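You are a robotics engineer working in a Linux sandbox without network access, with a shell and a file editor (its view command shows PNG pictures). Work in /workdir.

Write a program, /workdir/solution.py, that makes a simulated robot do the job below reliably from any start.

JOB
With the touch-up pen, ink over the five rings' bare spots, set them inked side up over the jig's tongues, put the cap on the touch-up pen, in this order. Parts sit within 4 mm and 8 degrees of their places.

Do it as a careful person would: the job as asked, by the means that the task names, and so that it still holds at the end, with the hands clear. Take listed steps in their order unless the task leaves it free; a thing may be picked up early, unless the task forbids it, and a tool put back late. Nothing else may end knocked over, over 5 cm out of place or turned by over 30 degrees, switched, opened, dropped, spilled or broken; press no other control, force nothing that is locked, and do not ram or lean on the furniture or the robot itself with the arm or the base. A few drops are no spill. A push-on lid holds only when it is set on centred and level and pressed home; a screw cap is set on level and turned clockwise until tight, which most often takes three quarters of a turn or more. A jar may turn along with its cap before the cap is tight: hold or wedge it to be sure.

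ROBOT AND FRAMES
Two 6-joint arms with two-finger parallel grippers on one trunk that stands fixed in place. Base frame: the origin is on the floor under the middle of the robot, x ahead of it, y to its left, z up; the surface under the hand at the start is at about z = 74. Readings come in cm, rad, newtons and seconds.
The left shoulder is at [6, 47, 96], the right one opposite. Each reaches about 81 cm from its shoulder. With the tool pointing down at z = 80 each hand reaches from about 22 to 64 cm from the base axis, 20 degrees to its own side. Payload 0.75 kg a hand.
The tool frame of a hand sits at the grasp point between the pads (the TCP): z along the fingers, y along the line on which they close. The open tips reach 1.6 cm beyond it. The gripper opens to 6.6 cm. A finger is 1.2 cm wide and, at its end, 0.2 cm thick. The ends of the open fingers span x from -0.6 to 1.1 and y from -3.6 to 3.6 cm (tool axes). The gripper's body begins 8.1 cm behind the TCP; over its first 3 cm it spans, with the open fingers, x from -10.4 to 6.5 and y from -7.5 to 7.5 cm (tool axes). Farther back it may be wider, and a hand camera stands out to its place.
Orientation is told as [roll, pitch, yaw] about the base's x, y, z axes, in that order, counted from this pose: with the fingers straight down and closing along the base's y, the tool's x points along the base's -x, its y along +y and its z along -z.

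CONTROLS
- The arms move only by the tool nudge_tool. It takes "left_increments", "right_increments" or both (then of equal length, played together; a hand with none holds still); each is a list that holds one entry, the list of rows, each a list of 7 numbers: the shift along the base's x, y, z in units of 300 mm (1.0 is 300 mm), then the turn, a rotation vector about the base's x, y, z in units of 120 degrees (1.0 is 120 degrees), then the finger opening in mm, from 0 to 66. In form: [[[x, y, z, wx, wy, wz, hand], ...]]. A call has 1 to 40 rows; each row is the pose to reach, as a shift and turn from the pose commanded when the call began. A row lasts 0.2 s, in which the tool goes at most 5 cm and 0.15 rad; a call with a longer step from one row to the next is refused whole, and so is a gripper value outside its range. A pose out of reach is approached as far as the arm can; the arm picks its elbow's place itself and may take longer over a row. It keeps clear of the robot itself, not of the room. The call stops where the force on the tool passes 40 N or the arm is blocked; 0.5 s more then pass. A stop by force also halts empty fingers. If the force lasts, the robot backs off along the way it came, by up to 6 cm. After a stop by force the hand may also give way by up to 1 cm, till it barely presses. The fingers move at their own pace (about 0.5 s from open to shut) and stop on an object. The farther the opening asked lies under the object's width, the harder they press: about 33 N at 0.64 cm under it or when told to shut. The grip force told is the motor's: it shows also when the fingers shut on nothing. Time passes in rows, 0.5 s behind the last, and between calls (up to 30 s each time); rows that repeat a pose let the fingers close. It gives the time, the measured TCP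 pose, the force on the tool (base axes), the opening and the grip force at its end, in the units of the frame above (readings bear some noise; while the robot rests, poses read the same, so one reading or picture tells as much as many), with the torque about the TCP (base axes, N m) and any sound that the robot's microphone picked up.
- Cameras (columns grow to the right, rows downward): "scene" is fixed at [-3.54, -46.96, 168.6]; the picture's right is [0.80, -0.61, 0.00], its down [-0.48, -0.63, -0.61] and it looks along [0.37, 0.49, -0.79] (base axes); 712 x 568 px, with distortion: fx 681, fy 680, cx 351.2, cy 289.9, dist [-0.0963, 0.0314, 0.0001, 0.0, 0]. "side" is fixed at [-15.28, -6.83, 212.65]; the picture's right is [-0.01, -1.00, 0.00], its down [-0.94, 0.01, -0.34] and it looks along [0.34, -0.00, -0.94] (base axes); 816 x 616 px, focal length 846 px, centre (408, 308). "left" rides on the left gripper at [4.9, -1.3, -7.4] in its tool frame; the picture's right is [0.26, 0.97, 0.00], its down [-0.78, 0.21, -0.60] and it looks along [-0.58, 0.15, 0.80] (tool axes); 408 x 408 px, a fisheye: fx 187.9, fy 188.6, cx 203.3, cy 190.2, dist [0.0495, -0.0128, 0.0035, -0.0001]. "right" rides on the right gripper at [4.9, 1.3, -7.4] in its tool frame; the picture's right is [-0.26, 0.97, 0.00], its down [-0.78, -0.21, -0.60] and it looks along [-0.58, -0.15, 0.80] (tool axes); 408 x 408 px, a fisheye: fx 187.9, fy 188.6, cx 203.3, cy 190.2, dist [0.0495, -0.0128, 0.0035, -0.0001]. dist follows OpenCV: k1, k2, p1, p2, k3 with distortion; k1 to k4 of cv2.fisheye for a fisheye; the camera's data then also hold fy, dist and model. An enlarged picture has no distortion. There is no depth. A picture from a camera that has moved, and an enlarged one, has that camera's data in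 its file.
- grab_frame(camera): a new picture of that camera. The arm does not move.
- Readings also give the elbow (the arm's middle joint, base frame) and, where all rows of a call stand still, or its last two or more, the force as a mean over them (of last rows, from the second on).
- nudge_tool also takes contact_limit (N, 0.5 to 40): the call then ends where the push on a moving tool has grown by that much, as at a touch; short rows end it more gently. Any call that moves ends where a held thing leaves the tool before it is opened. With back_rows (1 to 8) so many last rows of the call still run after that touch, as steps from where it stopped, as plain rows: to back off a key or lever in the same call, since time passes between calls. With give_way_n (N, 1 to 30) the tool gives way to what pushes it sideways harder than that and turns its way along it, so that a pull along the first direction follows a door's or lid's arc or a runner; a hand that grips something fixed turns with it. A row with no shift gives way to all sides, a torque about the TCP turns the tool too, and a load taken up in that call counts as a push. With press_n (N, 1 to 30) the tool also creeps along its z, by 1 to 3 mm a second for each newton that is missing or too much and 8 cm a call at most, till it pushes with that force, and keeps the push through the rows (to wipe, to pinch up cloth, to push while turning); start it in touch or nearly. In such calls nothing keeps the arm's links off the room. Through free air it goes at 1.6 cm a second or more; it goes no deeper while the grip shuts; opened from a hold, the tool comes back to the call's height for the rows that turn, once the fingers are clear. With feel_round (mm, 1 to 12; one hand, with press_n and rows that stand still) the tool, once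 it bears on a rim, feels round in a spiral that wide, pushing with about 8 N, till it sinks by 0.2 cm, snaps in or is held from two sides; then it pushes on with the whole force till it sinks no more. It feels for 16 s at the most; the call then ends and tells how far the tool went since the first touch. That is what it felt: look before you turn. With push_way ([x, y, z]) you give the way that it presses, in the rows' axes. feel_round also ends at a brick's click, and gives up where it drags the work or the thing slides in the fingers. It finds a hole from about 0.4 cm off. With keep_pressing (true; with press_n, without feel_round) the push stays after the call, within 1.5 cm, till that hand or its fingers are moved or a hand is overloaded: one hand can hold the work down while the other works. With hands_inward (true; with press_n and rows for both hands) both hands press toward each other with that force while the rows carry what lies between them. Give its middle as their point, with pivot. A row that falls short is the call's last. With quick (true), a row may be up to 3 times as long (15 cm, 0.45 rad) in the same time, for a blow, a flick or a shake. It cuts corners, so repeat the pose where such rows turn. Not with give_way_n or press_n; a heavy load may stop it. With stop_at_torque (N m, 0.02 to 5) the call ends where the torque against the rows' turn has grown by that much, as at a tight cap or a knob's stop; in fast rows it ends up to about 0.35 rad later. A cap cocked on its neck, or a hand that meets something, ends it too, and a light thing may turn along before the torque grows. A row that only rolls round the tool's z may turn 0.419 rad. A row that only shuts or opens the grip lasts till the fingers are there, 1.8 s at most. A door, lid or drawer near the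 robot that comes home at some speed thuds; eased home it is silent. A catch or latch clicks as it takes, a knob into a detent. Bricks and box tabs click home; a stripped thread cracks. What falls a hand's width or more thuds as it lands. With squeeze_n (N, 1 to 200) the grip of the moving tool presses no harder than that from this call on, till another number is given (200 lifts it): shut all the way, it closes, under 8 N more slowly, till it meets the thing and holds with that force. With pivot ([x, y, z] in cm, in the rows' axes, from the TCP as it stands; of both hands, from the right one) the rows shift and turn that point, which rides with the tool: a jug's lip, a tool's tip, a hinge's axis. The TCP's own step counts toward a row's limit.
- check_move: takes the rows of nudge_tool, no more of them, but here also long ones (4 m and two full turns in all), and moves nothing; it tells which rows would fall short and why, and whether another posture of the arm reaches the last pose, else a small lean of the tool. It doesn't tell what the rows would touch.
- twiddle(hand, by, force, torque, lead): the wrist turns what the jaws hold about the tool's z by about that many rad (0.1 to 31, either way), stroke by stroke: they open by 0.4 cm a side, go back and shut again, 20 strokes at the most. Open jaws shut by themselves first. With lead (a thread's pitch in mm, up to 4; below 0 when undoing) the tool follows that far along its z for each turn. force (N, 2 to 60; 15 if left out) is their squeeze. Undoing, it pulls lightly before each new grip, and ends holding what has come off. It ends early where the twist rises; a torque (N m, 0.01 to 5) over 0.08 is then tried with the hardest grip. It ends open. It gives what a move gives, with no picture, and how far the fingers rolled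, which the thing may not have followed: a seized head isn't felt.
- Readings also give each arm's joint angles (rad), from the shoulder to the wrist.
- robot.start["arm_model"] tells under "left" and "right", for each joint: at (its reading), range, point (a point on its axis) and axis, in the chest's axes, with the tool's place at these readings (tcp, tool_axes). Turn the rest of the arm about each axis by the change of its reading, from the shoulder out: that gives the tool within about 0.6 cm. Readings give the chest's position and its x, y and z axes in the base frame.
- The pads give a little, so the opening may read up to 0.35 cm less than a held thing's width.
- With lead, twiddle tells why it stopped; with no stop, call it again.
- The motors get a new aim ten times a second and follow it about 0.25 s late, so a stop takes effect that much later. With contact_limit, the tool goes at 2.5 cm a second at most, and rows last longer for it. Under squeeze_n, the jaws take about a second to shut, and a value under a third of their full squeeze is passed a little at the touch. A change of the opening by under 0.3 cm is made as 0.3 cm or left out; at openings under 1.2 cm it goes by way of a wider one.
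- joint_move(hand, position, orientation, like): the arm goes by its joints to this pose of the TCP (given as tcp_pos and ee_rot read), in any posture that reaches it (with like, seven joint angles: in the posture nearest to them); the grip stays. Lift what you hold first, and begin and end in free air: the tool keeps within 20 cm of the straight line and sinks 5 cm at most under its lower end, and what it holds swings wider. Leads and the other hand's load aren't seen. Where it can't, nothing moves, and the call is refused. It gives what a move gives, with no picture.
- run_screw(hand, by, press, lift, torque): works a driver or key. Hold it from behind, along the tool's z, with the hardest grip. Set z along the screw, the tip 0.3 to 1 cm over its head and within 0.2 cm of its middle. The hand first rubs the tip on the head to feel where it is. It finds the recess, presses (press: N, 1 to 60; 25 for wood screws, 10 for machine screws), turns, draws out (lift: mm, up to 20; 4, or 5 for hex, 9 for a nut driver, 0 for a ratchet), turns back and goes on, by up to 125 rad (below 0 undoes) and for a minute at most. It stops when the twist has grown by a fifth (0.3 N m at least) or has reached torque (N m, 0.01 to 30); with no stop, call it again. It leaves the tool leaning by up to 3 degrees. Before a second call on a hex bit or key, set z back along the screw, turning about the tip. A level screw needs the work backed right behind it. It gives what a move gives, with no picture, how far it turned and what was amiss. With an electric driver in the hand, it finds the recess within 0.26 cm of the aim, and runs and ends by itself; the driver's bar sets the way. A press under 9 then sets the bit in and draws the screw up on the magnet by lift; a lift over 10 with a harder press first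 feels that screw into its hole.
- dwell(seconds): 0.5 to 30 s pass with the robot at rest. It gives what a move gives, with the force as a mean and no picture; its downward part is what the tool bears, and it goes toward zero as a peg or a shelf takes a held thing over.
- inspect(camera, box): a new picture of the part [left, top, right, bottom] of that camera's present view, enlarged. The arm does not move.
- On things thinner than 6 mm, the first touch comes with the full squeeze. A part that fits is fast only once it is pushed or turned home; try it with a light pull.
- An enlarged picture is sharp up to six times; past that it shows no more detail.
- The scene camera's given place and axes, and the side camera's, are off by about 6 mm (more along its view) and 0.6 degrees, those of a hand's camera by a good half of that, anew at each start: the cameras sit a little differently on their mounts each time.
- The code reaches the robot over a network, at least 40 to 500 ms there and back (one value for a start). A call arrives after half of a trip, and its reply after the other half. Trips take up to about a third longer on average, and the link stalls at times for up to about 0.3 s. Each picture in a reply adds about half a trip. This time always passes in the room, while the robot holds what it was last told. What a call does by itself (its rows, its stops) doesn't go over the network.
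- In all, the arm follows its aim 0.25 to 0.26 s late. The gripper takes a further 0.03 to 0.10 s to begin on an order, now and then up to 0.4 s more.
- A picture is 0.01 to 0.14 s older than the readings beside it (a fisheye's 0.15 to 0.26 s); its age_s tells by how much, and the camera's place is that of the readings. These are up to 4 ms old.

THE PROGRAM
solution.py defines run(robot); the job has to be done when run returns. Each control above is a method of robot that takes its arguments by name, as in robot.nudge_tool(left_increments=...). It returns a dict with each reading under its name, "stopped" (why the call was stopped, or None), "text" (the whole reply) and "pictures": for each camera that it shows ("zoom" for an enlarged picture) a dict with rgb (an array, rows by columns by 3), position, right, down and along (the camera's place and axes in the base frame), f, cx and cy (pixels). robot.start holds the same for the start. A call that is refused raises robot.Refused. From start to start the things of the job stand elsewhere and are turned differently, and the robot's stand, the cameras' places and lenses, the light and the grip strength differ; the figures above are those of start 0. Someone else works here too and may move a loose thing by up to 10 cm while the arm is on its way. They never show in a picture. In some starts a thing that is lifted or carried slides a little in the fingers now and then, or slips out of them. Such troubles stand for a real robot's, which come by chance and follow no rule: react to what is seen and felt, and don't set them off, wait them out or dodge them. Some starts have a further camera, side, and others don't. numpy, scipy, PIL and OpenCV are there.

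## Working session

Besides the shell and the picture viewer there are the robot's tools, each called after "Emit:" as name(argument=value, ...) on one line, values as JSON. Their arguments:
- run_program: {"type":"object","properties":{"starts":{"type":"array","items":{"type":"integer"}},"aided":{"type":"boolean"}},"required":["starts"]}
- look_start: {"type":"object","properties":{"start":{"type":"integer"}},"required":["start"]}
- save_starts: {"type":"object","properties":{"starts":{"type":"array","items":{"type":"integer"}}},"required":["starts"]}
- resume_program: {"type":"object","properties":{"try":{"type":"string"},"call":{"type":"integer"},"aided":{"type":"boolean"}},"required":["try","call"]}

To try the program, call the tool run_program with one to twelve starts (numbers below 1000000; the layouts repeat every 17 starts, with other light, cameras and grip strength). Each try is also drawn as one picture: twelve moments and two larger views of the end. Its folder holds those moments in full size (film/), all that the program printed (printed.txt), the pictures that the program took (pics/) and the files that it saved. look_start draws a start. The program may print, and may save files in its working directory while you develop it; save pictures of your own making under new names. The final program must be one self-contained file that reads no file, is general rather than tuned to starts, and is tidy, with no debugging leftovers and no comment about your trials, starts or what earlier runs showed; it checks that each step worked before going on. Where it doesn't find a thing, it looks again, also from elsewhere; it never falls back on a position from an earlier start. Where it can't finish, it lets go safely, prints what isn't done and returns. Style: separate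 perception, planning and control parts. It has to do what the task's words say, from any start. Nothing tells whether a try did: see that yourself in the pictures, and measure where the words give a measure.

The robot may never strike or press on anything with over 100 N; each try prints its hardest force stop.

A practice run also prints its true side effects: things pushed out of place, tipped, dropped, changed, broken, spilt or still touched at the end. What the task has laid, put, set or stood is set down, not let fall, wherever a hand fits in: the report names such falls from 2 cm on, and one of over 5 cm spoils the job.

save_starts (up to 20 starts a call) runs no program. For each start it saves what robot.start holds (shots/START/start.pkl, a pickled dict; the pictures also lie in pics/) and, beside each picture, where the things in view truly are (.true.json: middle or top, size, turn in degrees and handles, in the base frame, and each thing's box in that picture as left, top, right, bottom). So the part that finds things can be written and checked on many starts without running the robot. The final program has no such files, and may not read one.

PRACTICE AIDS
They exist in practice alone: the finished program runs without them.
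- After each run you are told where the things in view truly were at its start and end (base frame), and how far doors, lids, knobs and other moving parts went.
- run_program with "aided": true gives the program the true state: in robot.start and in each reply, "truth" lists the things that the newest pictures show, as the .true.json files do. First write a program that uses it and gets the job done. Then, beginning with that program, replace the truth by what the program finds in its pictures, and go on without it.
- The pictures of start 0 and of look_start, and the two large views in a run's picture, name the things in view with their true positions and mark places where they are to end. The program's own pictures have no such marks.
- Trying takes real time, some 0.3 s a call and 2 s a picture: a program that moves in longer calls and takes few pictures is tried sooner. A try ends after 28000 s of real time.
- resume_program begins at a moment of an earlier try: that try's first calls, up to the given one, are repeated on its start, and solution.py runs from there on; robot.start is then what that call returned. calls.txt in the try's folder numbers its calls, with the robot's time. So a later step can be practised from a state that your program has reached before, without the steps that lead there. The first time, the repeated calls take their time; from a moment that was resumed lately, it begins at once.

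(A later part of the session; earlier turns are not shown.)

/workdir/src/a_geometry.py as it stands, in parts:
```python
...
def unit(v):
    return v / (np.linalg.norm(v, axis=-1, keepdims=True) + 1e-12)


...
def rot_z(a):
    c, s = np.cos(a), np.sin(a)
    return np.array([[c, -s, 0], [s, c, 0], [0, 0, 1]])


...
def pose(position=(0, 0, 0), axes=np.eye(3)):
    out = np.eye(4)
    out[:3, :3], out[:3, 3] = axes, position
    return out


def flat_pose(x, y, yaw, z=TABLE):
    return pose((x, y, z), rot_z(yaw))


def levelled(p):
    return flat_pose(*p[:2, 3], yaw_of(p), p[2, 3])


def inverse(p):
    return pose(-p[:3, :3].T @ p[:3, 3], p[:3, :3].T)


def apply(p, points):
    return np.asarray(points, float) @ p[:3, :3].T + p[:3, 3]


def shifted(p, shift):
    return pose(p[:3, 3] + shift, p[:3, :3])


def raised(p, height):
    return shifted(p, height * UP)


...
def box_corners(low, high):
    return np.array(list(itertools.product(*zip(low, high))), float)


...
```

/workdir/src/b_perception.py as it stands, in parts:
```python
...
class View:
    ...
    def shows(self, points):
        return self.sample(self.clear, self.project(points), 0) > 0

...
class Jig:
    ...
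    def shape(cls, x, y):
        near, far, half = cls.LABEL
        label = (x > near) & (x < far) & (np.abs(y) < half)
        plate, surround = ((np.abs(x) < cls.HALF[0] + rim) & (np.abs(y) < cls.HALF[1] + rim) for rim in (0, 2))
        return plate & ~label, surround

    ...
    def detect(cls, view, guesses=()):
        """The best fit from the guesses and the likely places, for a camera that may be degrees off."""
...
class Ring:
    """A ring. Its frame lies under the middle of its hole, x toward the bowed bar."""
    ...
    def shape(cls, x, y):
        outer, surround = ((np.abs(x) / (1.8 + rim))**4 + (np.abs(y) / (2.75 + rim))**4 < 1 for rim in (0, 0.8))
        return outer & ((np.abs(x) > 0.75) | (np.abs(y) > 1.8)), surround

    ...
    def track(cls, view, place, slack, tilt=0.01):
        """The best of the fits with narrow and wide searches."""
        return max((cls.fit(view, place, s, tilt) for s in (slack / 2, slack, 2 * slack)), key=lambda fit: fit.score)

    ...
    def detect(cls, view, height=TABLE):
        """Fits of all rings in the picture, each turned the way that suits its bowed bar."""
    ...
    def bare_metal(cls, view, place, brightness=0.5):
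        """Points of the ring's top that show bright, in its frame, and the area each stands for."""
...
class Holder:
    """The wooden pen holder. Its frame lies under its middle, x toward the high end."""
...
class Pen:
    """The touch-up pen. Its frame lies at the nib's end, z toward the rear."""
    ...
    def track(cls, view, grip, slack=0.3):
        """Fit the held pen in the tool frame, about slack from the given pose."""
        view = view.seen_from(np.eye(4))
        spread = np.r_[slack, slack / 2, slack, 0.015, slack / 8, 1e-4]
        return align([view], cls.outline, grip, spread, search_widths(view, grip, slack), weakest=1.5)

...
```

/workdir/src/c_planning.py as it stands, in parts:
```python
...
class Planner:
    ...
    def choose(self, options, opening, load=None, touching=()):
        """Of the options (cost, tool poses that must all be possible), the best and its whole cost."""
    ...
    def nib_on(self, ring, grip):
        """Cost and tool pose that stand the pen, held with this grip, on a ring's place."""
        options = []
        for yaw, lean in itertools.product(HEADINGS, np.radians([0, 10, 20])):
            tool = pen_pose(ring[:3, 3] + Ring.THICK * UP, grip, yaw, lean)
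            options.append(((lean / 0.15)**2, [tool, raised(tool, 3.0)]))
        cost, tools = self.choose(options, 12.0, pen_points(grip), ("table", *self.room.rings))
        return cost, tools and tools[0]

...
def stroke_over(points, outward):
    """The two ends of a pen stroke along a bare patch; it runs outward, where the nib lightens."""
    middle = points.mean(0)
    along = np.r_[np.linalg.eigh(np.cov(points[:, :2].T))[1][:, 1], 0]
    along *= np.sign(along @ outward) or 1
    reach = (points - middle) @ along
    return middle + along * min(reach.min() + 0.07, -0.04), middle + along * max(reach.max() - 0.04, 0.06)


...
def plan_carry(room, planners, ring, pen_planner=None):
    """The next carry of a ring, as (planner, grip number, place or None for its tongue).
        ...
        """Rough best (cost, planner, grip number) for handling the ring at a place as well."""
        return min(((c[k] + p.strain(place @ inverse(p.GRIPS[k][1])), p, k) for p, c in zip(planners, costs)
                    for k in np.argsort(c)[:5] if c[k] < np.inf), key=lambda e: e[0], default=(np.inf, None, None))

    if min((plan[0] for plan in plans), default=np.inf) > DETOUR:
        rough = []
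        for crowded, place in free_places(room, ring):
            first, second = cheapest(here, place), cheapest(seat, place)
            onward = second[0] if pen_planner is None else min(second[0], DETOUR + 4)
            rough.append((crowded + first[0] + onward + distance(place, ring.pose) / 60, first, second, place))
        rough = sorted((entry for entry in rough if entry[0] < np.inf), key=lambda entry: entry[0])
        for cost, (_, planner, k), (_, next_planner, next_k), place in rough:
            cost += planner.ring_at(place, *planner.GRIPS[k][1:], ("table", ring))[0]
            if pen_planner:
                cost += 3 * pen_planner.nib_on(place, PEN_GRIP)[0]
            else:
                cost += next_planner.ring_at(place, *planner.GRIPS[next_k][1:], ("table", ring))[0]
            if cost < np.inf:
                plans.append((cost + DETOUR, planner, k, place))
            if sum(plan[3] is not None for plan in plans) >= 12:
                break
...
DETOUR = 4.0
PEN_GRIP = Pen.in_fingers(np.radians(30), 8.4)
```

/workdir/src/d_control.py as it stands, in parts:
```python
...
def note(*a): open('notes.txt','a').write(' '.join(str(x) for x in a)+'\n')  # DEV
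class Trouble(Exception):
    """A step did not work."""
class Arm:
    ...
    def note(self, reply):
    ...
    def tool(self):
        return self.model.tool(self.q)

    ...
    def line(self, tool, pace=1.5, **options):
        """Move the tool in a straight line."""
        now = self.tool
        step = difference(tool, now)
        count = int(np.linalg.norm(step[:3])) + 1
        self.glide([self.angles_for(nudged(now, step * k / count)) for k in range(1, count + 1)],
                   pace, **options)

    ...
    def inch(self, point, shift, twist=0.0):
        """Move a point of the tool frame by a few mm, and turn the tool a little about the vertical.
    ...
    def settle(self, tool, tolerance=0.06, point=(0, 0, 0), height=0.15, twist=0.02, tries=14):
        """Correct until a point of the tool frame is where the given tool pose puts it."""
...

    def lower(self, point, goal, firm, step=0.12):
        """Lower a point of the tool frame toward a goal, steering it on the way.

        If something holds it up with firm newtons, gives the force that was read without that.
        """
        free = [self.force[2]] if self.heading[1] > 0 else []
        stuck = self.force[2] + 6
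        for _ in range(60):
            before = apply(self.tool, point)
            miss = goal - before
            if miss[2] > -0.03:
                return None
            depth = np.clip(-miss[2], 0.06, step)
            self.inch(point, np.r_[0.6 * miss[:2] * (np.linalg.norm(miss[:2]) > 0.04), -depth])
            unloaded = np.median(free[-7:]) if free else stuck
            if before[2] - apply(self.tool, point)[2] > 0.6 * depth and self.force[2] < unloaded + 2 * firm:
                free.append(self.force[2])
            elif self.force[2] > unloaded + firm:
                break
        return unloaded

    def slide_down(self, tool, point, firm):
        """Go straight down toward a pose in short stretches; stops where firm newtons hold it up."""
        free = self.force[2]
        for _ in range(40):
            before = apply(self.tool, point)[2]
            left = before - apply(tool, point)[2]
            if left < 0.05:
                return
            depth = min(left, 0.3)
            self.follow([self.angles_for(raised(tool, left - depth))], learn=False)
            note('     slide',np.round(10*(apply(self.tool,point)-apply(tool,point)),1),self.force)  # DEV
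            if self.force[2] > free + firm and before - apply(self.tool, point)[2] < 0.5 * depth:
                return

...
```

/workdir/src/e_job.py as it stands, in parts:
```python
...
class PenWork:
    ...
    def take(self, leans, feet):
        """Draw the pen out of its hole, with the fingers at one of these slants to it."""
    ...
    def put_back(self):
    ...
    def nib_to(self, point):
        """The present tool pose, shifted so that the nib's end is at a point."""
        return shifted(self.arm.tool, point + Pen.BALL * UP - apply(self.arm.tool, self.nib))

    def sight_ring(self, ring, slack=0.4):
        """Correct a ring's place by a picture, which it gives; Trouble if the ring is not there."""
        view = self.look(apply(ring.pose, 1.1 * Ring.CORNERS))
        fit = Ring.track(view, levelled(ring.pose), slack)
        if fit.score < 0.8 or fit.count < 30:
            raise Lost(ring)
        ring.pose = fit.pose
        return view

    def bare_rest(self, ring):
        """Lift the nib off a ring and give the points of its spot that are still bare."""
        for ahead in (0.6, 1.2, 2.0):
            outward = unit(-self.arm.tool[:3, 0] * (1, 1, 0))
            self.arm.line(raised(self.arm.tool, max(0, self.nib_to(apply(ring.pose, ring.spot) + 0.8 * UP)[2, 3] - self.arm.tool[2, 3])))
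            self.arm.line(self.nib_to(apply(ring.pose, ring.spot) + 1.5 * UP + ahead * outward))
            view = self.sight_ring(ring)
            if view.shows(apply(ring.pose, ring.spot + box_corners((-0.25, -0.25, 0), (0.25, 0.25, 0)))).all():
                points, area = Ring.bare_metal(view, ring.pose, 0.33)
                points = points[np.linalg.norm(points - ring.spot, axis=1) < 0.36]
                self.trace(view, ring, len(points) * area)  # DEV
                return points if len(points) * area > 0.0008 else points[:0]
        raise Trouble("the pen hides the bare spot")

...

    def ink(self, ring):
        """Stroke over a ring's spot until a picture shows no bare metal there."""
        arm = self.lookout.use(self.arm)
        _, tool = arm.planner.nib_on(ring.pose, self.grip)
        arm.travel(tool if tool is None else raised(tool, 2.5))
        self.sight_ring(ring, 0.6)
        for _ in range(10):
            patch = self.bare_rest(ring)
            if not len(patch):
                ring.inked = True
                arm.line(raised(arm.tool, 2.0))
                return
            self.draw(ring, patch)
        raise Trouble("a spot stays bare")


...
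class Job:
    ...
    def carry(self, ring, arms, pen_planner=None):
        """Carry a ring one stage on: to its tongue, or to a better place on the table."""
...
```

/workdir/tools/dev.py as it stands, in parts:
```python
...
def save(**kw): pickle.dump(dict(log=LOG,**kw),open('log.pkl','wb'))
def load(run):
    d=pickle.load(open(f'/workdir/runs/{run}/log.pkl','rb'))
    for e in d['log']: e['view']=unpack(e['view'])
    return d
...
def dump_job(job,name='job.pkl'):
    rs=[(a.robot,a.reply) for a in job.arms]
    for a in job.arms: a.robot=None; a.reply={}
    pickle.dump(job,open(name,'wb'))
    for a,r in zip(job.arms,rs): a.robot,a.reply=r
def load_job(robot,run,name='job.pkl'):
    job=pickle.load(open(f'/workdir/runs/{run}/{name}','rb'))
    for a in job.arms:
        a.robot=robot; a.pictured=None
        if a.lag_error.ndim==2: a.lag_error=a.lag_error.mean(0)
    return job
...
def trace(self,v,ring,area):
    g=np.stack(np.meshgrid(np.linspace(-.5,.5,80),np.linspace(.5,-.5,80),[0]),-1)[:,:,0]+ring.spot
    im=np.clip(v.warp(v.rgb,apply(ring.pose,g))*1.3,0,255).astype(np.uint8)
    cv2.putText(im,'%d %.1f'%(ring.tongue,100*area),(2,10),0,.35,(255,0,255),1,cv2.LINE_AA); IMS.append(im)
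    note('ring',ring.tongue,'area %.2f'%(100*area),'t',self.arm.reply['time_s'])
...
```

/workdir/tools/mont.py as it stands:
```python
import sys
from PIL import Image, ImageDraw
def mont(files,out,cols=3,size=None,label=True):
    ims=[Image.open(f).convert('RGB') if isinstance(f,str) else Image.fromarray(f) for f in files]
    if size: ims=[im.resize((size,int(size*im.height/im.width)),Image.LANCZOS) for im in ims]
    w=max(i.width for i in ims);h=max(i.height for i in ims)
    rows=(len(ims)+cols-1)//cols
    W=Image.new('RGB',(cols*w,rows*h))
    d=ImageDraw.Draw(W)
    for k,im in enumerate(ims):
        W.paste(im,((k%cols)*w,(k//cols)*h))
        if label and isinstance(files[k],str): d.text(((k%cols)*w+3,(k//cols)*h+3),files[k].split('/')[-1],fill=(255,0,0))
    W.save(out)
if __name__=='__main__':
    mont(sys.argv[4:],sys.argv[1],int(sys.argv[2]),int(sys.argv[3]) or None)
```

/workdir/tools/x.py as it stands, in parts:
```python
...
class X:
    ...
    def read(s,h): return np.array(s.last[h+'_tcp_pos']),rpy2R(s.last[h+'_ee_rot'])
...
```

View /workdir/runs/025_start0/m.png

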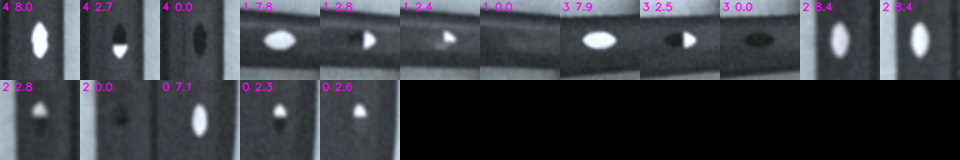

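```bash
cd /workdir; tr -s ' ' < runs/025_start0/notes.txt | sed -n '11,200p' | awk '/^ \[/{printf "%s;",$0;next}{print "\n"$0}' | grep -v '^$' | cut -c1-420
```

```text
ring 4 area 8.00 t 187.0
 touch [-0.9 1.5] offset [ 0.2 -1.4 2.5] F 1.7 free 0.5
 [ 0.9 -1.5] 1.2; [ 0.3 -0.9] 0.0; [-0.4 -0.1] 0.5; [-3.7 0.6] 0.5; [-1.6 2.1] 0.0; [-1.1 1.8] 2.0; [-1.5 0.7] 0.8; [ 0.3 -0.7] 1.0; [ 0.8 -0.5] 3.3; [ 0.2 -1. ] 4.4; [ 0.7 -0.5] 2.9; [ 0.7 -0.1] 4.4; [0.4 0. ] 5.2;
ring 4 area 2.69 t 205.4
 touch [0. 1.] offset [ 0. -0.3 0.4] F 6.1 free 1.05
 [-0. -1.] 5.0; [-0.4 0.1] 5.0;
ring 4 area 0.00 t 219.2
ring 1 area 7.81 t 226.5
 touch [0.2 0.6] offset [ 0. 0.1 -0.2] F 4.7 free 1.45
 [-0.2 -0.6] 3.2; [-0.4 -0.5] 6.7; [-0.3 2.2] 6.7;
ring 1 area 2.81 t 239.8
 touch [0.6 0.2] offset [ 0. 0.2 -0.3] F 6.6 free 1.5
 [-0.6 -0.2] 5.1; [-1.5 0. ] 5.1;
ring 1 area 2.38 t 257.9
 touch [-0.2 -0.6] offset [ 0. 0.3 -0.6] F 6.0 free 1.9
 [0.2 0.6] 4.1; [-1.1 -1.8] 5.6; [-0.6 -1. ] 5.6;
ring 1 area 0.00 t 271.6
ring 3 area 7.88 t 278.9
 touch [-0.5 0.3] offset [-0. -0.2 0.3] F 3.4 free 1.5
 [ 0.5 -0.3] 1.9; [ 0.6 -0.6] 2.0; [ 0.6 -0.6] 2.5; [ 0.7 -0.8] 2.0; [ 0.3 -1.2] 1.9; [-0.2 -0.3] 4.3; [2.1 1.5] 4.3; [1. 2.2] 4.8;
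ring 3 area 2.50 t 294.5
 touch [-0.4 0.2] offset [-0. -0.1 0.1] F 3.1 free 1.25
 [ 0.4 -0.2] 1.8; [-0.3 0.6] 1.8; [-0.3 0.6] 1.6; [0.6 0.1] 2.4; [0.7 0.3] 3.0; [-0.9 -1.1] 0.4; [-0.1 -1.3] 3.6; [ 0.2 -1.1] 4.6;
ring 3 area 0.00 t 310.9
ring 2 area 8.38 t 319.3
 touch [2.5 2.7] offset [-1.2 -1.5 3.1] F 1.5 free 0.35
 [-2.5 -2.7] 1.2; [-1.4 -3.2] 1.2; [ 0.6 -2.8] 0.2; [-1.5 -0.1] 0.6; [-0.2 0.8] 0.6; [-0.5 -1.4] 1.4; [-0.3 -0.1] -0.8; [ 2.6 -1.5] -0.8; [ 2.7 -1. ] 1.0; [ 2.2 -0.2] -0.0; [ 1.9 -0.9] 0.2; [ 0.8 -0.4] -0.0; [-0.7 -1.1] 0.5; [-1.3 -0.3] 3.6; [-1.1 -0.1] 2.8; [-0.6 0.2] 7.4;
ring 2 area 8.38 t 350.9
 touch [-0.4 -0.1] offset [ 0.2 0.3 -0.6] F 3.1 free 1.1
 [0.4 0.1] 2.0; [ 3.3 -1.2] 2.0; [ 3.1 -1.7] 4.0; [ 3.1 -1.7] 5.0;
ring 2 area 2.81 t 363.3
 touch [ 0.3 -1.2] offset [ 0.2 0.2 -0.6] F 1.9 free 0.7
 [-0.3 1.2] 1.2; [-0.2 -1.2] 0.5; [0.2 0.6] 0.8; [0.6 0.4] 0.2; [-0.5 -1. ] 1.2; [-0.2 -0.4] 1.7; [0.6 0.2] 1.7; [-0.7 0.2] 0.8; [-0.3 -0.2] 2.4;
ring 2 area 0.00 t 395.4
ring 0 area 7.06 t 404.0
 touch [-0.3 0.3] offset [ 0.2 0.3 -0.6] F 5.1 free 0.7
 [ 0.3 -0.3] 4.4; [-1.8 1.7] 4.4; [-1.6 1.6] 2.5; [-1.5 1.8] 1.2; [-0.5 1.9] -0.5; [0.3 0.2] 0.7;
ring 0 area 2.31 t 425.8
 touch [1.2 4.2] offset [-1.6 -3.2 6.2] F 1.7 free -0.1
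 [-1.2 -4.2] 1.8; [ 0.8 -2.2] 1.4; [ 0.7 -1.7] 0.6; [0.5 0.3] 0.7; [-0.2 -1.4] 0.3; [-1.2 -0.2] 1.1; [-0.8 0.8] 2.1; [-0.9 -0.2] 2.5; [-0.9 -0.3] 2.4; [-1.1 0.3] 5.0; [-0.1 0.5] 5.0;
ring 0 area 2.63 t 446.4
 touch [1.1 1.1] offset [-0.7 -1.3 2.7] F 0.6 free -1.0
 [-1.1 -1.1] 1.6; [-0.8 -0.5] 0.7; [-0.4 0.6] 0.5; [ 0. -1.] 1.2; [0.5 0.2] 1.0; [-0.4 0.6] 1.0; [-1. 0.5] 1.5; [-0.8 -1. ] 1.2; [-0.3 0. ] 4.5;
```

```bash
cd /workdir; python - <<'EOF'
p='src/e_job.py'; s=open(p).read()
a=s.index('    def bare_rest('); b=s.index('    def ink(')
s=s[:a]+'''    def nib_over(self, ring):
        """The nib's height over a ring's top."""
        return apply(inverse(ring.pose) @ self.arm.tool, self.nib)[2] - Ring.THICK - Pen.BALL

    def bare_rest(self, ring):
        """Lift the nib off a ring and give the points of its spot that are still bare."""
        arm = self.arm
        if self.nib_over(ring) < 0.5:
            arm.line(raised(arm.tool, 0.8))
        for ahead in (0.5, 1.0, 1.6):
            outward = unit(-arm.tool[:3, 0] * (1, 1, 0))
            arm.line(self.nib_to(apply(ring.pose, ring.spot) + 1.5 * UP + ahead * outward))
            view = self.sight_ring(ring)
            if view.shows(apply(ring.pose, ring.spot + box_corners((-0.25, -0.25, 0), (0.25, 0.25, 0)))).all():
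                points, area = Ring.bare_metal(view, ring.pose, 0.33)
                points = points[np.linalg.norm(points - ring.spot, axis=1) < 0.36]
                self.trace(view, ring, len(points) * area)  # DEV
                return points if len(points) * area > 0.002 else points[:0]
        raise Trouble("the pen hides the bare spot")

    def draw(self, ring, patch):
        """One light stroke over a bare patch, given in the ring's frame."""
        arm = self.arm
        start, end = stroke_over(patch, ring.pose[:3, :3].T @ arm.tool[:3, 2])
        arm.line(self.nib_to(apply(ring.pose, start) + 0.7 * UP))
        self.sight_ring(ring)
        arm.settle(self.nib_to(apply(ring.pose, start) + 0.4 * UP), 0.1, self.nib, 0.2, np.inf, 6)
        for firm in (1.5, 1.5, 2.5):
            arm.lower(self.nib, apply(ring.pose, start) + (Pen.BALL - 0.3) * UP, firm, 0.08)
            self.sight_ring(ring)
            note('   touch',np.round(10*(apply(arm.tool,self.nib)-Pen.BALL*UP-apply(ring.pose,start)),1),'F',arm.force[2])  # DEV
            if self.nib_over(ring) < 0.16:
                break
        heavy = arm.force[2] + 3.5
        for _ in range(5):
            miss = (apply(ring.pose, end) - apply(arm.tool, self.nib)) * (1, 1, 0)
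            if np.linalg.norm(miss) < 0.06 or arm.force[2] > heavy:
                break
            arm.inch(self.nib, unit(miss) * min(np.linalg.norm(miss), 0.13))

'''+s[b:]
open(p,'w').write(s)
p='src/c_planning.py'; s=open(p).read()
s=s.replace("return middle + along * min(reach.min() + 0.07, -0.04), middle + along * max(reach.max() - 0.04, 0.06)","return middle + along * min(reach.min() + 0.12, 0), middle + along * max(reach.max() - 0.06, 0.04)")
s=s.replace('''            options.append(((lean / 0.15)**2, [tool, raised(tool, 3.0)]))
        cost, tools = self.choose(options, 12.0''','''            options.append(((lean / 0.15)**2, [tool, raised(tool, 3.0), shifted(tool, rot_z(yaw) @ (2.5, 0, 2))]))
        cost, tools = self.choose(options, 12.0''')
open(p,'w').write(s)
p='src/d_control.py'; s=open(p).read()
a=s.index('    def lower('); b=s.index('    def slide_down(')
s=s[:a]+'''    def lower(self, point, goal, firm, step=0.12):
        """Lower a point of the tool frame toward a goal, steering it; True if firm newtons hold it up first.

        The force is counted from what the joints' friction reads while the tool sinks freely.
        """
        free = [self.force[2] if self.heading[1] > 0 else self.force[2] + 5]
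        for _ in range(60):
            before = apply(self.tool, point)
            miss = goal - before
            if miss[2] > -0.03:
                return False
            depth = np.clip(-miss[2], 0.06, step)
            self.inch(point, np.r_[0.6 * miss[:2] * (np.linalg.norm(miss[:2]) > 0.04), -depth])
            push = self.force[2] - max(np.median(free[-7:]), 1.0)
            if before[2] - apply(self.tool, point)[2] > 0.6 * depth and push < 2 * firm:
                free.append(self.force[2])
            elif push > firm:
                break
        return True

'''+s[b:]
open(p,'w').write(s)
EOF
grep -n '^5[0-9] \|^6[0-2] ' runs/025_start0/calls.txt
cat > tools/exp.py <<'EOF'
from dev import *
@runner
def run(robot):
    job=load_job(robot,'025_start0','survey.pkl'); room=job.room; pen=job.pen
    for ring in room.rings:
        if pen.arm.planner.nib_on(ring.pose,PEN_GRIP)[0]>DETOUR: job.carry(ring,job.arms,pen.arm.planner)
    pen.take((30,),[Holder.HOLE]); dump_job(job,'pen.pkl'); note('pen taken',pen.arm.reply['time_s'])
    for ring in room.rings: pen.ink(ring)
    dump_job(job,'inked.pkl'); note('inked',pen.arm.reply['time_s'])
    pen.put_back(); dump_job(job,'back.pkl'); note('back',pen.arm.reply['time_s'])
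EOF
```

```text
50:50 107.9 s nudge_tool
51:51 108.0 s inspect
52:52 111.0 s nudge_tool
53:53 111.1 s inspect
54:54 118.0 s nudge_tool
55:55 124.1 s nudge_tool
56:56 124.3 s inspect
57:57 128.1 s nudge_tool
58:58 128.2 s inspect
59:59 132.6 s nudge_tool
60:60 132.8 s inspect
61:61 134.3 s nudge_tool
62:62 134.5 s inspect
```

Emit:
resume_program(try="025_start0", call=58)

```text
start 0: the program crashed; ended at 410 s after 296 calls; force stops 0; side effects: tu pen is still touched; picture: runs/026_start0/film.png
truly, at the start (base frame, cm): touch-up pen middle [40.3, -33.3, 81.7], turned -101.0 degrees; drying jig middle [43.4, 4.0, 75.5], turned -90.0 degrees; coated ring middle [32.3, 22.8, 74.2], turned -115.0 degrees; coated ring middle [33.2, -17.9, 74.2], turned -4.0 degrees; coated ring middle [33.6, 5.6, 74.2], turned 152.0 degrees; coated ring middle [26.1, -3.3, 74.2], turned -51.0 degrees; coated ring middle [26.0, -19.6, 74.2], turned -13.0 degrees; pen holder middle [41.1, -30.1, 77.3], turned -101.0 degrees; pen cap middle [41.6, -27.2, 76.5], turned -101.0 degrees; ring bundle middle [39.6, -64.0, 76.1], turned -75.0 degrees
truly, at the end (base frame, cm): touch-up pen middle [35.7, 13.6, 80.8], turned -81.0 degrees; drying jig middle [43.4, 4.0, 75.5], turned -90.0 degrees; coated ring middle [34.6, 16.4, 74.3], turned -44.0 degrees; coated ring middle [33.3, -17.8, 74.2], turned -4.0 degrees; coated ring middle [33.8, 5.9, 74.2], turned 152.0 degrees; coated ring middle [26.5, -2.9, 74.2], turned -51.0 degrees; coated ring middle [25.9, -19.6, 74.2], turned -13.0 degrees; drying leaflet middle [65.4, 16.3, 87.3], turned -97.0 degrees; raw slider middle [28.9, 74.5, 76.5], turned -90.0 degrees; raw rectangle ring middle [33.2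, 74.5, 76.5], turned -90.0 degrees; raw d-ring middle [37.5, 74.5, 76.6], turned -90.0 degrees; raw rectangle ring middle [41.8, 74.5, 76.5], turned -90.0 degrees; casting holder middle [39.6, 74.5, 74.8], turned -90.0 degrees; raw slider middle [46.1, 74.5, 76.5], turned -90.0 degrees; raw rectangle ring middle [50.4, 74.5, 76.5], turned -90.0 degrees; pen cap middle [41.6, -27.4, 76.5], turned -101.0 degrees
truly, parts that move: tray left inner wall turns from 90 (shut) to 0 (open) degrees: 0 at the start, 0 to 0 on the way, 0 at the end; tray left wall top turns from 90 (shut) to 0 (open) degrees: 0 at the start, 0 to 0 on the way, 0 at the end; tray left front ear turns from 90 (shut) to 0 (open) degrees: 0 at the start, 0 to 0 on the way, 0 at the end; tray left outer wall turns from 90 (shut) to 0 (open) degrees: 0 at the start, 0 to 0 on the way, 0 at the end
Traceback (most recent call last):
  File "/workdir/tools/dev.py", line 92, in run
    try: go(robot)
         ~~^^^^^^^
  File "/workdir/tools/exp.py", line 8, in run
    for ring in room.rings: pen.ink(ring)
                            ~~~~~~~^^^^^^
  File "/workdir/src/e_job.py", line 364, in ink
    self.draw(ring, patch)
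    ~~~~~~~~~^^^^^^^^^^^^^
  File "/workdir/src/e_job.py", line 341, in draw
    self.sight_ring(ring)
    ~~~~~~~~~~~~~~~^^^^^^
  File "/workdir/src/e_job.py", line 308, in sight_ring
    raise Lost(ring)
e_job.Lost: a ring is not where it was
```

```bash
cd /workdir; tr -s ' ' < runs/026_start0/notes.txt | cut -c1-120
```

```text
carry 0 left 19 [34.82 16.22] t None
 lying 0.99 123 [-1.1 0.4 -0. 0.1 -0. 0. ]
 lying 1.00 124 [-0.4 -0.1 -0.6 -0. 0. 0. ]
 pick 19 [ 0.4 -0.5 1. ] [-0.9 0.5 6.2]
 held 0.96 95 [0.4 0.4 0.1 0.1 0. 0.1] 3.39
 held 0.96 96 [-0. 0. 0. -0. 0. -0.] 3.39
 holder 0.88 91 [ 0.4 1.2 -0.1 -0. -0. -0. ]
 holder 0.92 76 [-0.9 0. -0.5 -0. -0. -0. ]
pen taken 180.8
ring 4 area 8.00 t 186.7
 touch [-0.7 -0.8 0.5] F 5.0
ring 4 area 0.00 t 201.9
ring 1 area 8.19 t 207.8
 touch [ 1.9 1.9 -0.1] F 7.4
ring 1 area 0.00 t 224.7
ring 3 area 7.75 t 231.0
 touch [-0.8 0.9 0.5] F 3.3
ring 3 area 5.56 t 246.5
 touch [-0.4 0.3 0.6] F 3.8
ring 3 area 0.00 t 265.4
ring 2 area 8.38 t 272.3
 touch [ 1. 1. -0.6] F 7.6
ring 2 area 4.69 t 299.1
 touch [-0.3 -1.3 -0.5] F 3.3
ring 2 area 0.00 t 322.9
ring 0 area 7.00 t 329.9
 touch [-0.7 0.3 0.5] F 3.8
ring 0 area 2.75 t 346.6
 touch [1.3 0.7 0.6] F 4.2
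ring 0 area 1.38 t 372.0
 touch [-0.2 1.1 0.5] F 2.6
ring 0 area 1.44 t 391.1
```

```bash
cd /workdir; rm -f /tmp/m.png; cat > /tmp/t1.py <<'EOF'
import sys; sys.path.insert(0,'/workdir/tools')
from dev import *
d=load('026_start0'); L=d['log']
mont([draw(e['view'],scale=300/e['view'].rgb.shape[0],text=e['tag'][-22:]) for e in L[-8:]],'/tmp/m.png',4)
job=load_job(None,'025_start0','survey.pkl'); room=job.room; P=job.pen.arm.planner
for y in (0,5,10,13,16,20,23): print(y,[round(P.nib_on(flat_pose(x,y,0),PEN_GRIP)[0],1) for x in (25,28,32,35)])
print([(np.round(r.pose[:2,3],1),round(P.nib_on(r.pose,PEN_GRIP)[0],1)) for r in room.rings])
EOF
python /tmp/t1.py
```

```text
0 [np.float64(0.3), np.float64(0.2), np.float64(0.2), np.float64(0.2)]
5 [np.float64(0.2), np.float64(0.1), np.float64(0.1), np.float64(0.0)]
10 [np.float64(0.0), np.float64(0.0), np.float64(0.0), np.float64(0.0)]
13 [np.float64(0.0), np.float64(0.0), np.float64(0.2), np.float64(1.2)]
16 [np.float64(0.3), np.float64(1.4), np.float64(1.5), np.float64(1.5)]
20 [np.float64(1.8), np.float64(1.8), np.float64(5.9), np.float64(5.9)]
23 [np.float64(6.0), np.float64(6.3), np.float64(7.0), inf]
[(array([ 26.1, -19.6]), np.float64(0.6)), (array([ 33.4, -17.8]), np.float64(0.5)), (array([26. , -3.2]), np.float64(0.4)), (array([33.8,  6.1]), np.float64(0.0)), (array([32.2, 23.1]), np.float64(7.4))]
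```

View /tmp/m.png

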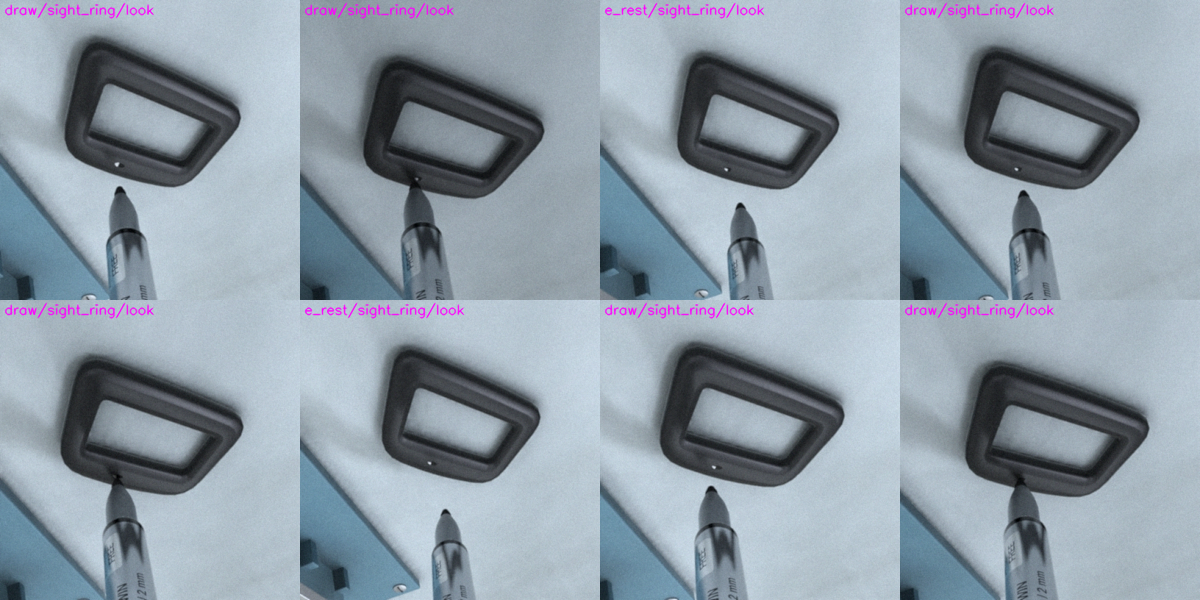

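```bash
cd /workdir; python - <<'EOF'
p='src/e_job.py'; s=open(p).read()
s=s.replace('''        fit = Ring.track(view, levelled(ring.pose), slack)
        if fit.score < 0.8 or fit.count < 30:''','''        fit = Ring.track(view, levelled(ring.pose), slack)
        if fit.score < 0.8:
            fit = Ring.track(view, levelled(ring.pose), slack, 0.1)
        if fit.score < 0.7 or fit.count < 30:''')
open(p,'w').write(s)
p='src/c_planning.py'; s=open(p).read()
s=s.replace('''            onward = second[0] if pen_planner is None else min(second[0], DETOUR + 4)
''','''            onward = second[0]
            if pen_planner:
                stretch = np.linalg.norm((place[:3, 3] - pen_planner.model.chain.shoulder)[:2])
                onward = min(onward, DETOUR + 4) / 2 + max(stretch - 56, 0) / 3
''')
open(p,'w').write(s)
EOF
cat > /tmp/t1.py <<'EOF'
import sys; sys.path.insert(0,'/workdir/tools')
from dev import *
job=load_job(None,'025_start0','survey.pkl'); room=job.room; P=job.pen.arm.planner
t=time.time(); r=plan_carry(room,[a.planner for a in job.arms],room.rings[4],P); print(r[1],r[2][:2,3],time.time()-t)
d=load('026_start0'); v=d['log'][-1]['view']; 
for f in Ring.detect(v): print(f.score, Ring.track(v,f.pose,.4,.1).pose)
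EOF
python /tmp/t1.py
```

```text
19 [34.93 -1.78] 0.6566317081451416
```

Emit:
resume_program(try="025_start0", call=58)

```text
start 0: the program ran to its end; ended at 360 s after 227 calls; force stops 0; side effects: none; picture: runs/027_start0/film.png
truly, at the start (base frame, cm): touch-up pen middle [40.3, -33.3, 81.7], turned -101.0 degrees; drying jig middle [43.4, 4.0, 75.5], turned -90.0 degrees; coated ring middle [32.3, 22.8, 74.2], turned -115.0 degrees; coated ring middle [33.2, -17.9, 74.2], turned -4.0 degrees; coated ring middle [33.6, 5.6, 74.2], turned 152.0 degrees; coated ring middle [26.1, -3.3, 74.2], turned -51.0 degrees; coated ring middle [26.0, -19.6, 74.2], turned -13.0 degrees; pen holder middle [41.1, -30.1, 77.3], turned -101.0 degrees; pen cap middle [41.6, -27.2, 76.5], turned -101.0 degrees; ring bundle middle [39.6, -64.0, 76.1], turned -75.0 degrees
truly, at the end (base frame, cm): touch-up pen middle [40.2, -33.3, 81.7], turned -99.0 degrees; drying jig middle [43.4, 4.0, 75.5], turned -90.0 degrees; coated ring middle [34.8, -1.9, 74.2], turned -45.0 degrees; coated ring middle [33.2, -17.9, 74.2], turned -3.0 degrees; coated ring middle [33.6, 5.6, 74.2], turned 152.0 degrees; coated ring middle [26.1, -3.2, 74.2], turned -51.0 degrees; coated ring middle [25.7, -19.7, 74.2], turned -13.0 degrees; pen holder middle [41.0, -30.1, 77.3], turned -101.0 degrees; pen cap middle [41.6, -27.3, 76.5], turned -101.0 degrees; ring bundle middle [39.6, -64.0, 76.1], turned -75.0 degrees; lot basket middle [69.6, -38.0, 77.5], turned -86.0 degrees; raw slider middle [28.9, 74.5, 76.5], turned -90.0 degrees; raw rectangle ring middle [33.2, 74.5, 76.5], turned -90.0 degrees; raw d-ring middle [37.5, 74.5, 76.6], turned -90.0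 degrees; raw rectangle ring middle [41.8, 74.5, 76.5], turned -90.0 degrees; casting holder middle [39.6, 74.5, 74.8], turned -90.0 degrees
truly, parts that move: tray left inner wall turns from 90 (shut) to 0 (open) degrees: 0 at the start, 0 to 0 on the way, 0 at the end; tray left wall top turns from 90 (shut) to 0 (open) degrees: 0 at the start, 0 to 0 on the way, 0 at the end; tray left front ear turns from 90 (shut) to 0 (open) degrees: 0 at the start, 0 to 0 on the way, 0 at the end; tray left outer wall turns from 90 (shut) to 0 (open) degrees: 0 at the start, 0 to 0 on the way, 0 at the end
```

```bash
cd /workdir; tr -s ' ' < runs/027_start0/notes.txt | cut -c1-120 | tail -n +9
```

```text
pen taken 179.9
ring 4 area 8.13 t 186.1
 touch [-0.5 -0.1 0.4] F 5.4
ring 4 area 0.00 t 199.8
ring 1 area 7.81 t 205.8
 touch [ 0.7 1.1 -0.3] F 3.9
ring 1 area 2.81 t 221.4
 touch [ 1.5 -0.7 -0.3] F 2.9
ring 1 area 0.00 t 237.1
ring 3 area 7.81 t 243.5
 touch [0.2 0.2 0.4] F 4.8
ring 3 area 0.00 t 256.3
ring 2 area 8.31 t 263.6
 touch [ 0.8 0.3 -0.9] F 2.6
ring 2 area 0.00 t 287.6
ring 0 area 7.13 t 293.8
 touch [ 0.9 -0. -1.4] F 4.0
ring 0 area 1.63 t 309.7
 touch [ 0.6 1.1 -2.2] F 5.8
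ring 0 area 0.00 t 321.7
inked 323.4
 holder 0.99 98 [ 0.2 -0. 0.5 -0. -0. 0. ]
 holder 0.98 96 [-1.5 0.2 -1.6 -0. 0. -0. ]
 slide [-0.2 0.5 63.2] [-0.5 0.3 0.7]
 slide [ 1.6 0. 61.4] [0. 0.2 1. ]
 slide [-0.1 0. 57.5] [1. 0.6 1.2]
 slide [ 0.3 0.1 55.6] [1.4 1.3 0.8]
 slide [-0.9 -0.3 52.3] [ 0.3 -0.2 1.5]
 slide [ 0. 0.3 49.2] [ 0.8 -0.4 0.9]
 slide [ 0.2 0.3 46.5] [-0.4 0.1 0.9]
 slide [-0.8 -0.5 43. ] [-1.2 -0.4 1.9]
 slide [-0.4 1.2 40.2] [0.1 0.1 1.2]
 slide [-0.7 1.5 36.8] [0. 0.3 1.7]
 slide [-0.4 -0.2 33.9] [1.6 0.5 2.1]
 slide [ 0.5 -0.5 30.8] [1.5 0.1 0.9]
 slide [-0.4 0.2 27.8] [1.1 0. 2.5]
 slide [-0.5 0.4 25.1] [ 0.8 -0.2 1.8]
 slide [-0.1 -0.3 21.8] [ 0.4 -0.1 1.6]
 slide [ 0.5 0.6 18.5] [1.4 0. 1.8]
 slide [ 0.3 0.2 16.1] [1.1 0.2 1.8]
 slide [-1.1 0.3 12.5] [1.1 1.5 0.8]
 slide [-1. 0.5 8.5] [-0.2 0.6 0.7]
 slide [ 0.7 -0.2 6.1] [-0.9 0. 2.4]
 slide [ 1.6 -0.2 6. ] [-1.3 -1.6 7.9]
 put back: left 0.2976508813890778 [-1.3 -1.6 7.9]
back 360.1
```

```bash
cd /workdir; tail -1 runs/027_start0/calls.txt; cat > tools/exp.py <<'EOF'
from dev import *
@runner
def run(robot):
    job=load_job(robot,'027_start0','back.pkl'); room=job.room; pen=job.pen
    for ring in sorted(room.rings,key=lambda r:-r.tongue):
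        while not ring.seated: job.carry(ring,job.arms)
    dump_job(job,'seated.pkl')
EOF
```

```text
285 360.1 s nudge_tool
```

Emit:
resume_program(try="027_start0", call=285)

```text
start 0: the program ran to its end; ended at 663 s after 255 calls; force stops 0; side effects: none; picture: runs/028_start0/film.png
truly, at the start (base frame, cm): touch-up pen middle [40.3, -33.3, 81.7], turned -101.0 degrees; drying jig middle [43.4, 4.0, 75.5], turned -90.0 degrees; coated ring middle [32.3, 22.8, 74.2], turned -115.0 degrees; coated ring middle [33.2, -17.9, 74.2], turned -4.0 degrees; coated ring middle [33.6, 5.6, 74.2], turned 152.0 degrees; coated ring middle [26.1, -3.3, 74.2], turned -51.0 degrees; coated ring middle [26.0, -19.6, 74.2], turned -13.0 degrees; pen holder middle [41.1, -30.1, 77.3], turned -101.0 degrees; pen cap middle [41.6, -27.2, 76.5], turned -101.0 degrees; ring bundle middle [39.6, -64.0, 76.1], turned -75.0 degrees
truly, at the end (base frame, cm): touch-up pen middle [40.2, -33.4, 81.6], turned -98.0 degrees; drying jig middle [43.4, 4.0, 75.5], turned -90.0 degrees; coated ring middle [43.7, 19.1, 76.0], turned -90.0 degrees; coated ring middle [43.6, 11.6, 76.0], turned -89.0 degrees; coated ring middle [43.7, 3.9, 76.0], turned -90.0 degrees; coated ring middle [43.6, -3.6, 76.0], turned -91.0 degrees; coated ring middle [43.7, -11.2, 76.0], turned -90.0 degrees; drying leaflet middle [65.4, 16.3, 87.3], turned -97.0 degrees; ring bundle middle [39.6, -64.0, 76.1], turned -75.0 degrees; pen holder middle [41.0, -30.1, 77.3], turned -102.0 degrees; pen cap middle [41.6, -27.3, 76.5], turned -102.0 degrees; tray left inner wall middle [37.6, -76.7, 74.1], turned to 0.0 degrees (shut 90.0, open 0.0); tray left wall top middle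 [37.6, -79.5, 74.1], turned to 0.0 degrees (shut 90.0, open 0.0); tray left front ear middle [28.5, -82.2, 74.1], turned to 0.0 degrees (shut 90.0, open 0.0); tray left outer wall middle [37.6, -82.3, 74.1], turned to 0.0 degrees (shut 90.0, open 0.0)
truly, parts that move: tray left inner wall turns from 90 (shut) to 0 (open) degrees: 0 at the start, 0 to 0 on the way, 0 at the end; tray left wall top turns from 90 (shut) to 0 (open) degrees: 0 at the start, 0 to 0 on the way, 0 at the end; tray left front ear turns from 90 (shut) to 0 (open) degrees: 0 at the start, 0 to 0 on the way, 0 at the end; tray left outer wall turns from 90 (shut) to 0 (open) degrees: 0 at the start, 0 to 0 on the way, 0 at the end
```

```bash
cd /workdir; tr -s ' ' < runs/028_start0/notes.txt | cut -c1-120
```

```text
carry 4 right 19 None t None
 lying 0.99 123 [ 1.4 -1.1 -0.3 0. 0. -0. ]
 lying 0.99 123 [ 0.1 0.1 0.2 0. -0. 0. ]
 pick 19 [-0.4 -0.3 -0.4] [-3.7 -2.4 10. ]
 held 0.97 99 [-0.6 0.1 -0. 0. 0.1 0.1] 3.39
 held 1.00 99 [-0.1 -0.4 -0.4 0. -0.1 0.1] 3.39
 seat 0.83 60 [-0.3 -0.8 0.6 -0. -0. -0. ]
 held 0.97 96 [ 0. -0. -0.1 -0. -0.1 -0. ] 3.39
 seat 0.82 58 [-0.1 -1.3 0.3 -0. -0. -0. ]
 down [-0.3 0.4 5.3 -0. -0. -0. ] [-3.7 -2.8 5.6]
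carry 3 right 8 None t 417.8
 lying 0.99 123 [-1.4 -1. -0.6 -0. 0. 0. ]
 lying 0.99 123 [-0.3 0. 0.4 0. 0. 0. ]
 pick 8 [0.1 0.7 0.3] [-1.4 -2.2 4.6]
 held 0.92 93 [ 0.5 -0.5 -0.4 -0. 0. 0. ] 3.39
 held 0.86 86 [-0.1 0.5 -0.4 0.1 0.1 0. ] 3.39
 seat 0.90 136 [-0.2 1. -0.1 -0. -0. -0. ]
 held 0.81 80 [ 0. 0.2 -0.4 0.1 0.2 -0. ] 3.39
 seat 0.91 137 [-0.7 0.7 -1. -0. -0. 0. ]
 down [-0.1 0. 6.8 0. 0.2 -0.1] [-2.1 -3. 4.7]
carry 2 left 7 None t None
 lying 1.00 124 [ 1.6 0.4 -0.7 0. 0. 0. ]
 lying 1.00 124 [ 0.9 -0.7 1. -0. -0. 0. ]
 pick 7 [ 1. -2.4 0.3] [-0.4 0.3 3.5]
 held 0.97 100 [-2.1 1.2 0.4 -0. 0. 0.1] 3.39
 held 0.95 97 [-0.2 0.3 -0.2 0.1 -0.1 0. ] 3.39
 seat 0.91 148 [ 0.5 1. 0.1 -0. -0. 0. ]
 held 0.97 97 [-0.3 0.2 -0.5 0. -0.1 -0. ] 3.39
 seat 0.89 144 [ 0.9 0.8 0.5 -0. -0. 0. ]
 down [-0.3 -0.4 6.2 0.1 -0.1 0. ] [-3.3 2.8 5.3]
carry 1 right 1 [ 28.48 -10.82] t 471.7
 lying 0.98 122 [ 0.7 -0.4 -0.5 -0. -0. 0. ]
 lying 0.97 120 [-0.2 0.8 -0.2 -0. -0. 0. ]
 pick 1 [0.9 0.7 0.6] [-0.5 -0.9 5.6]
 held 0.99 107 [-0. -0.8 -0. -0.1 0. -0. ] 5.16
 held 0.98 106 [-0. 0. -0. -0. 0. 0.] 5.16
carry 1 left 20 None t 525.4
 lying 0.99 123 [ 0.1 -0.6 -1.5 0. 0. -0. ]
 lying 0.94 117 [ 0.5 0. 0.9 -0. 0. 0. ]
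 pick 20 [-0.5 1.5 0.5] [ 1.9 -2.3 5.9]
 held 0.92 91 [ 1.5 -1.3 -0.4 -0.1 -0. -0. ] 3.39
 held 0.85 84 [ 0.2 -0.4 -0.5 0. -0. -0. ] 3.39
 seat 0.85 138 [ 0.1 -0.4 0.1 0. 0. 0. ]
 held 0.94 91 [-0.1 -0.1 0.2 -0.3 -0. 0. ] 3.39
 seat 0.85 145 [ 0.4 -0.4 0.2 0. -0. 0. ]
 down [ 0.5 -0.7 6.5 0.1 0.1 0. ] [-0.2 0.9 4.6]
carry 0 left 19 None t 615.0
 lying 0.99 123 [0.2 1.4 0.5 0. 0. 0. ]
 lying 1.00 124 [-0.3 -0.1 -1. 0. 0. -0. ]
 pick 19 [-1.1 -0.3 0.5] [-2.3 1.4 7.1]
 held 0.97 95 [0.1 0.2 0.1 0. 0.1 0.1] 3.39
 held 0.91 90 [ 0. 4.2 -1.6 0. 0.1 -0. ] 3.39
 seat 0.84 132 [0.2 0. 0.3 0. 0. 0. ]
 held 0.87 86 [ 0. 0. -0.2 -0. -0. 0. ] 3.39
 seat 0.84 131 [ 0.4 -0.3 0.6 0. 0. 0. ]
 down [ 0.4 -0.9 6.1 -0.1 -0.1 -0. ] [-1.5 1.6 7. ]
```

```bash
cd /workdir; rm -f /tmp/m.png; cat > /tmp/t1.py <<'EOF'
import sys; sys.path.insert(0,'/workdir/tools')
from dev import *
d=load('028_start0'); L=[e for e in d['log'] if e['tag'].endswith('seat/look') or 'sight_seat' in e['tag']]
L=[L[i] for i in (1,2,3,5,6,7,17,19)]
mont([draw(e['view'],scale=330/e['view'].rgb.shape[0],text=e['tag'][-22:]) for e in L],'/tmp/m.png',4)
EOF
python /tmp/t1.py
```

```text
Traceback (most recent call last):
  File "/tmp/t1.py", line 4, in <module>
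    L=[L[i] for i in (1,2,3,5,6,7,17,19)]
       ~^^^
IndexError: list index out of range
```

View /tmp/m.png

```text
The path /tmp/m.png does not exist. Please provide a valid path.
```

```bash
cd /workdir; cat > /tmp/t1.py <<'EOF'
import sys; sys.path.insert(0,'/workdir/tools')
from dev import *
d=load('028_start0'); L=[e for e in d['log'] if e['tag'].endswith('/seat') or 'sight_seat' in e['tag']]
print(len(L),set(e['tag'] for e in d['log']))
L=[L[i] for i in (1,2,3,5,6,7,17,19)]
mont([draw(e['view'],scale=330/e['view'].rgb.shape[0],text=e['tag'][-22:]) for e in L],'/tmp/m.png',4)
EOF
python /tmp/t1.py || (sed -i "s#endswith('/seat')#endswith('seat/look')#" /tmp/t1.py; grep -n "f=sys._getframe" tools/dev.py)
```

```text
20 {'carry/pick/sight_lying', 'seat/sight_seat/sight_held', 'carry/set_down/sight_held', 'carry/pick/sight_held', 'run/carry/seat'}
```

View /tmp/m.png

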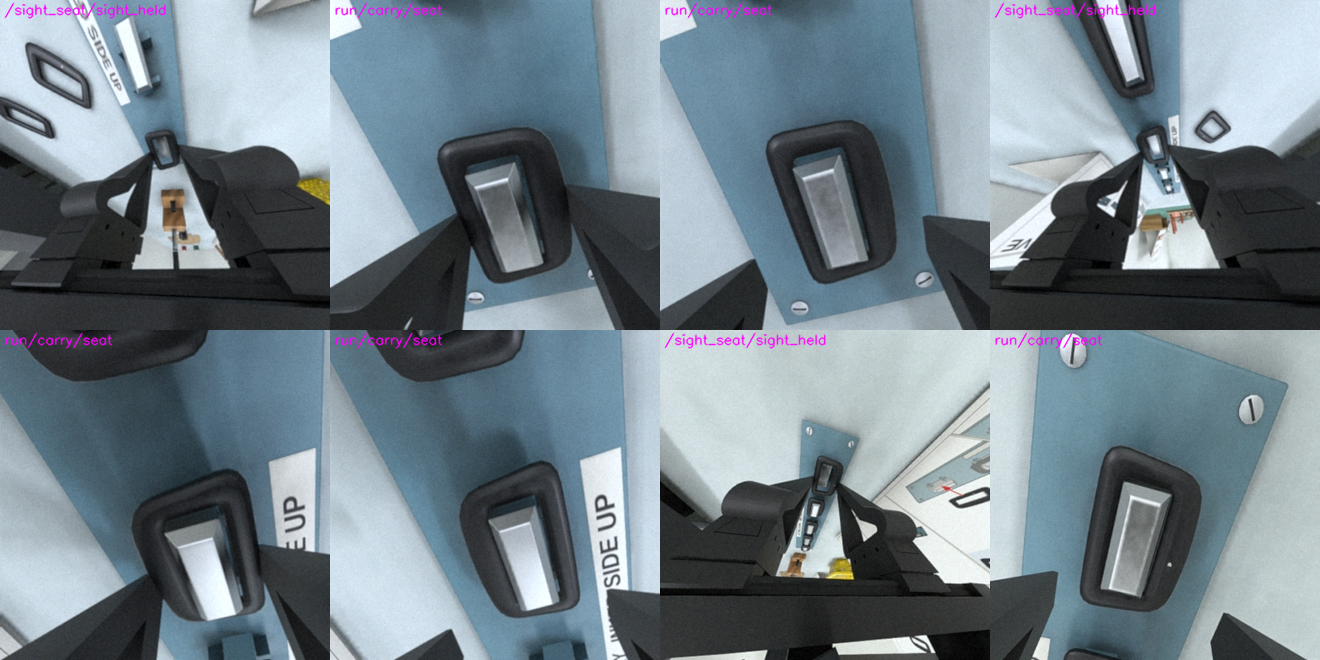

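```bash
cd /workdir; rm -f /tmp/m.png; cat > /tmp/t1.py <<'EOF'
import sys; sys.path.insert(0,'/workdir/tools')
from dev import *
d=load('027_start0'); L=[e for e in d['log'] if 'bare_rest' in e['tag']]
job=load_job(None,'027_start0','inked.pkl'); r=job.room.rings[4]
ims=[]
for e in L[-3:]:
    v=e['view']; f=Ring.track(v,levelled(r.pose),.5); print(f.score,r.spot,f.pose[:3,3])
    ims.append(draw(v,pts=apply(f.pose,r.spot+np.array([[0,.36,0],[0,-.36,0]])),scale=400/v.rgb.shape[0]))
mont(ims,'/tmp/m.png',3)
im=Image.open('/tmp/m.png'); c=Image.open('/workdir/runs/027_start0/m.png'); W=Image.new('RGB',(1200,400+c.height)); W.paste(im,(0,0)); W.paste(c,(0,400)); W.save('/tmp/m.png')
EOF
python /tmp/t1.py
```

```text
1.0 [ 1.35 -0.5   0.51] [34.86 -1.77 73.99]
1.0 [ 1.35 -0.5   0.51] [34.81 -1.76 74.02]
1.0 [ 1.35 -0.5   0.51] [34.81 -1.82 73.96]
```

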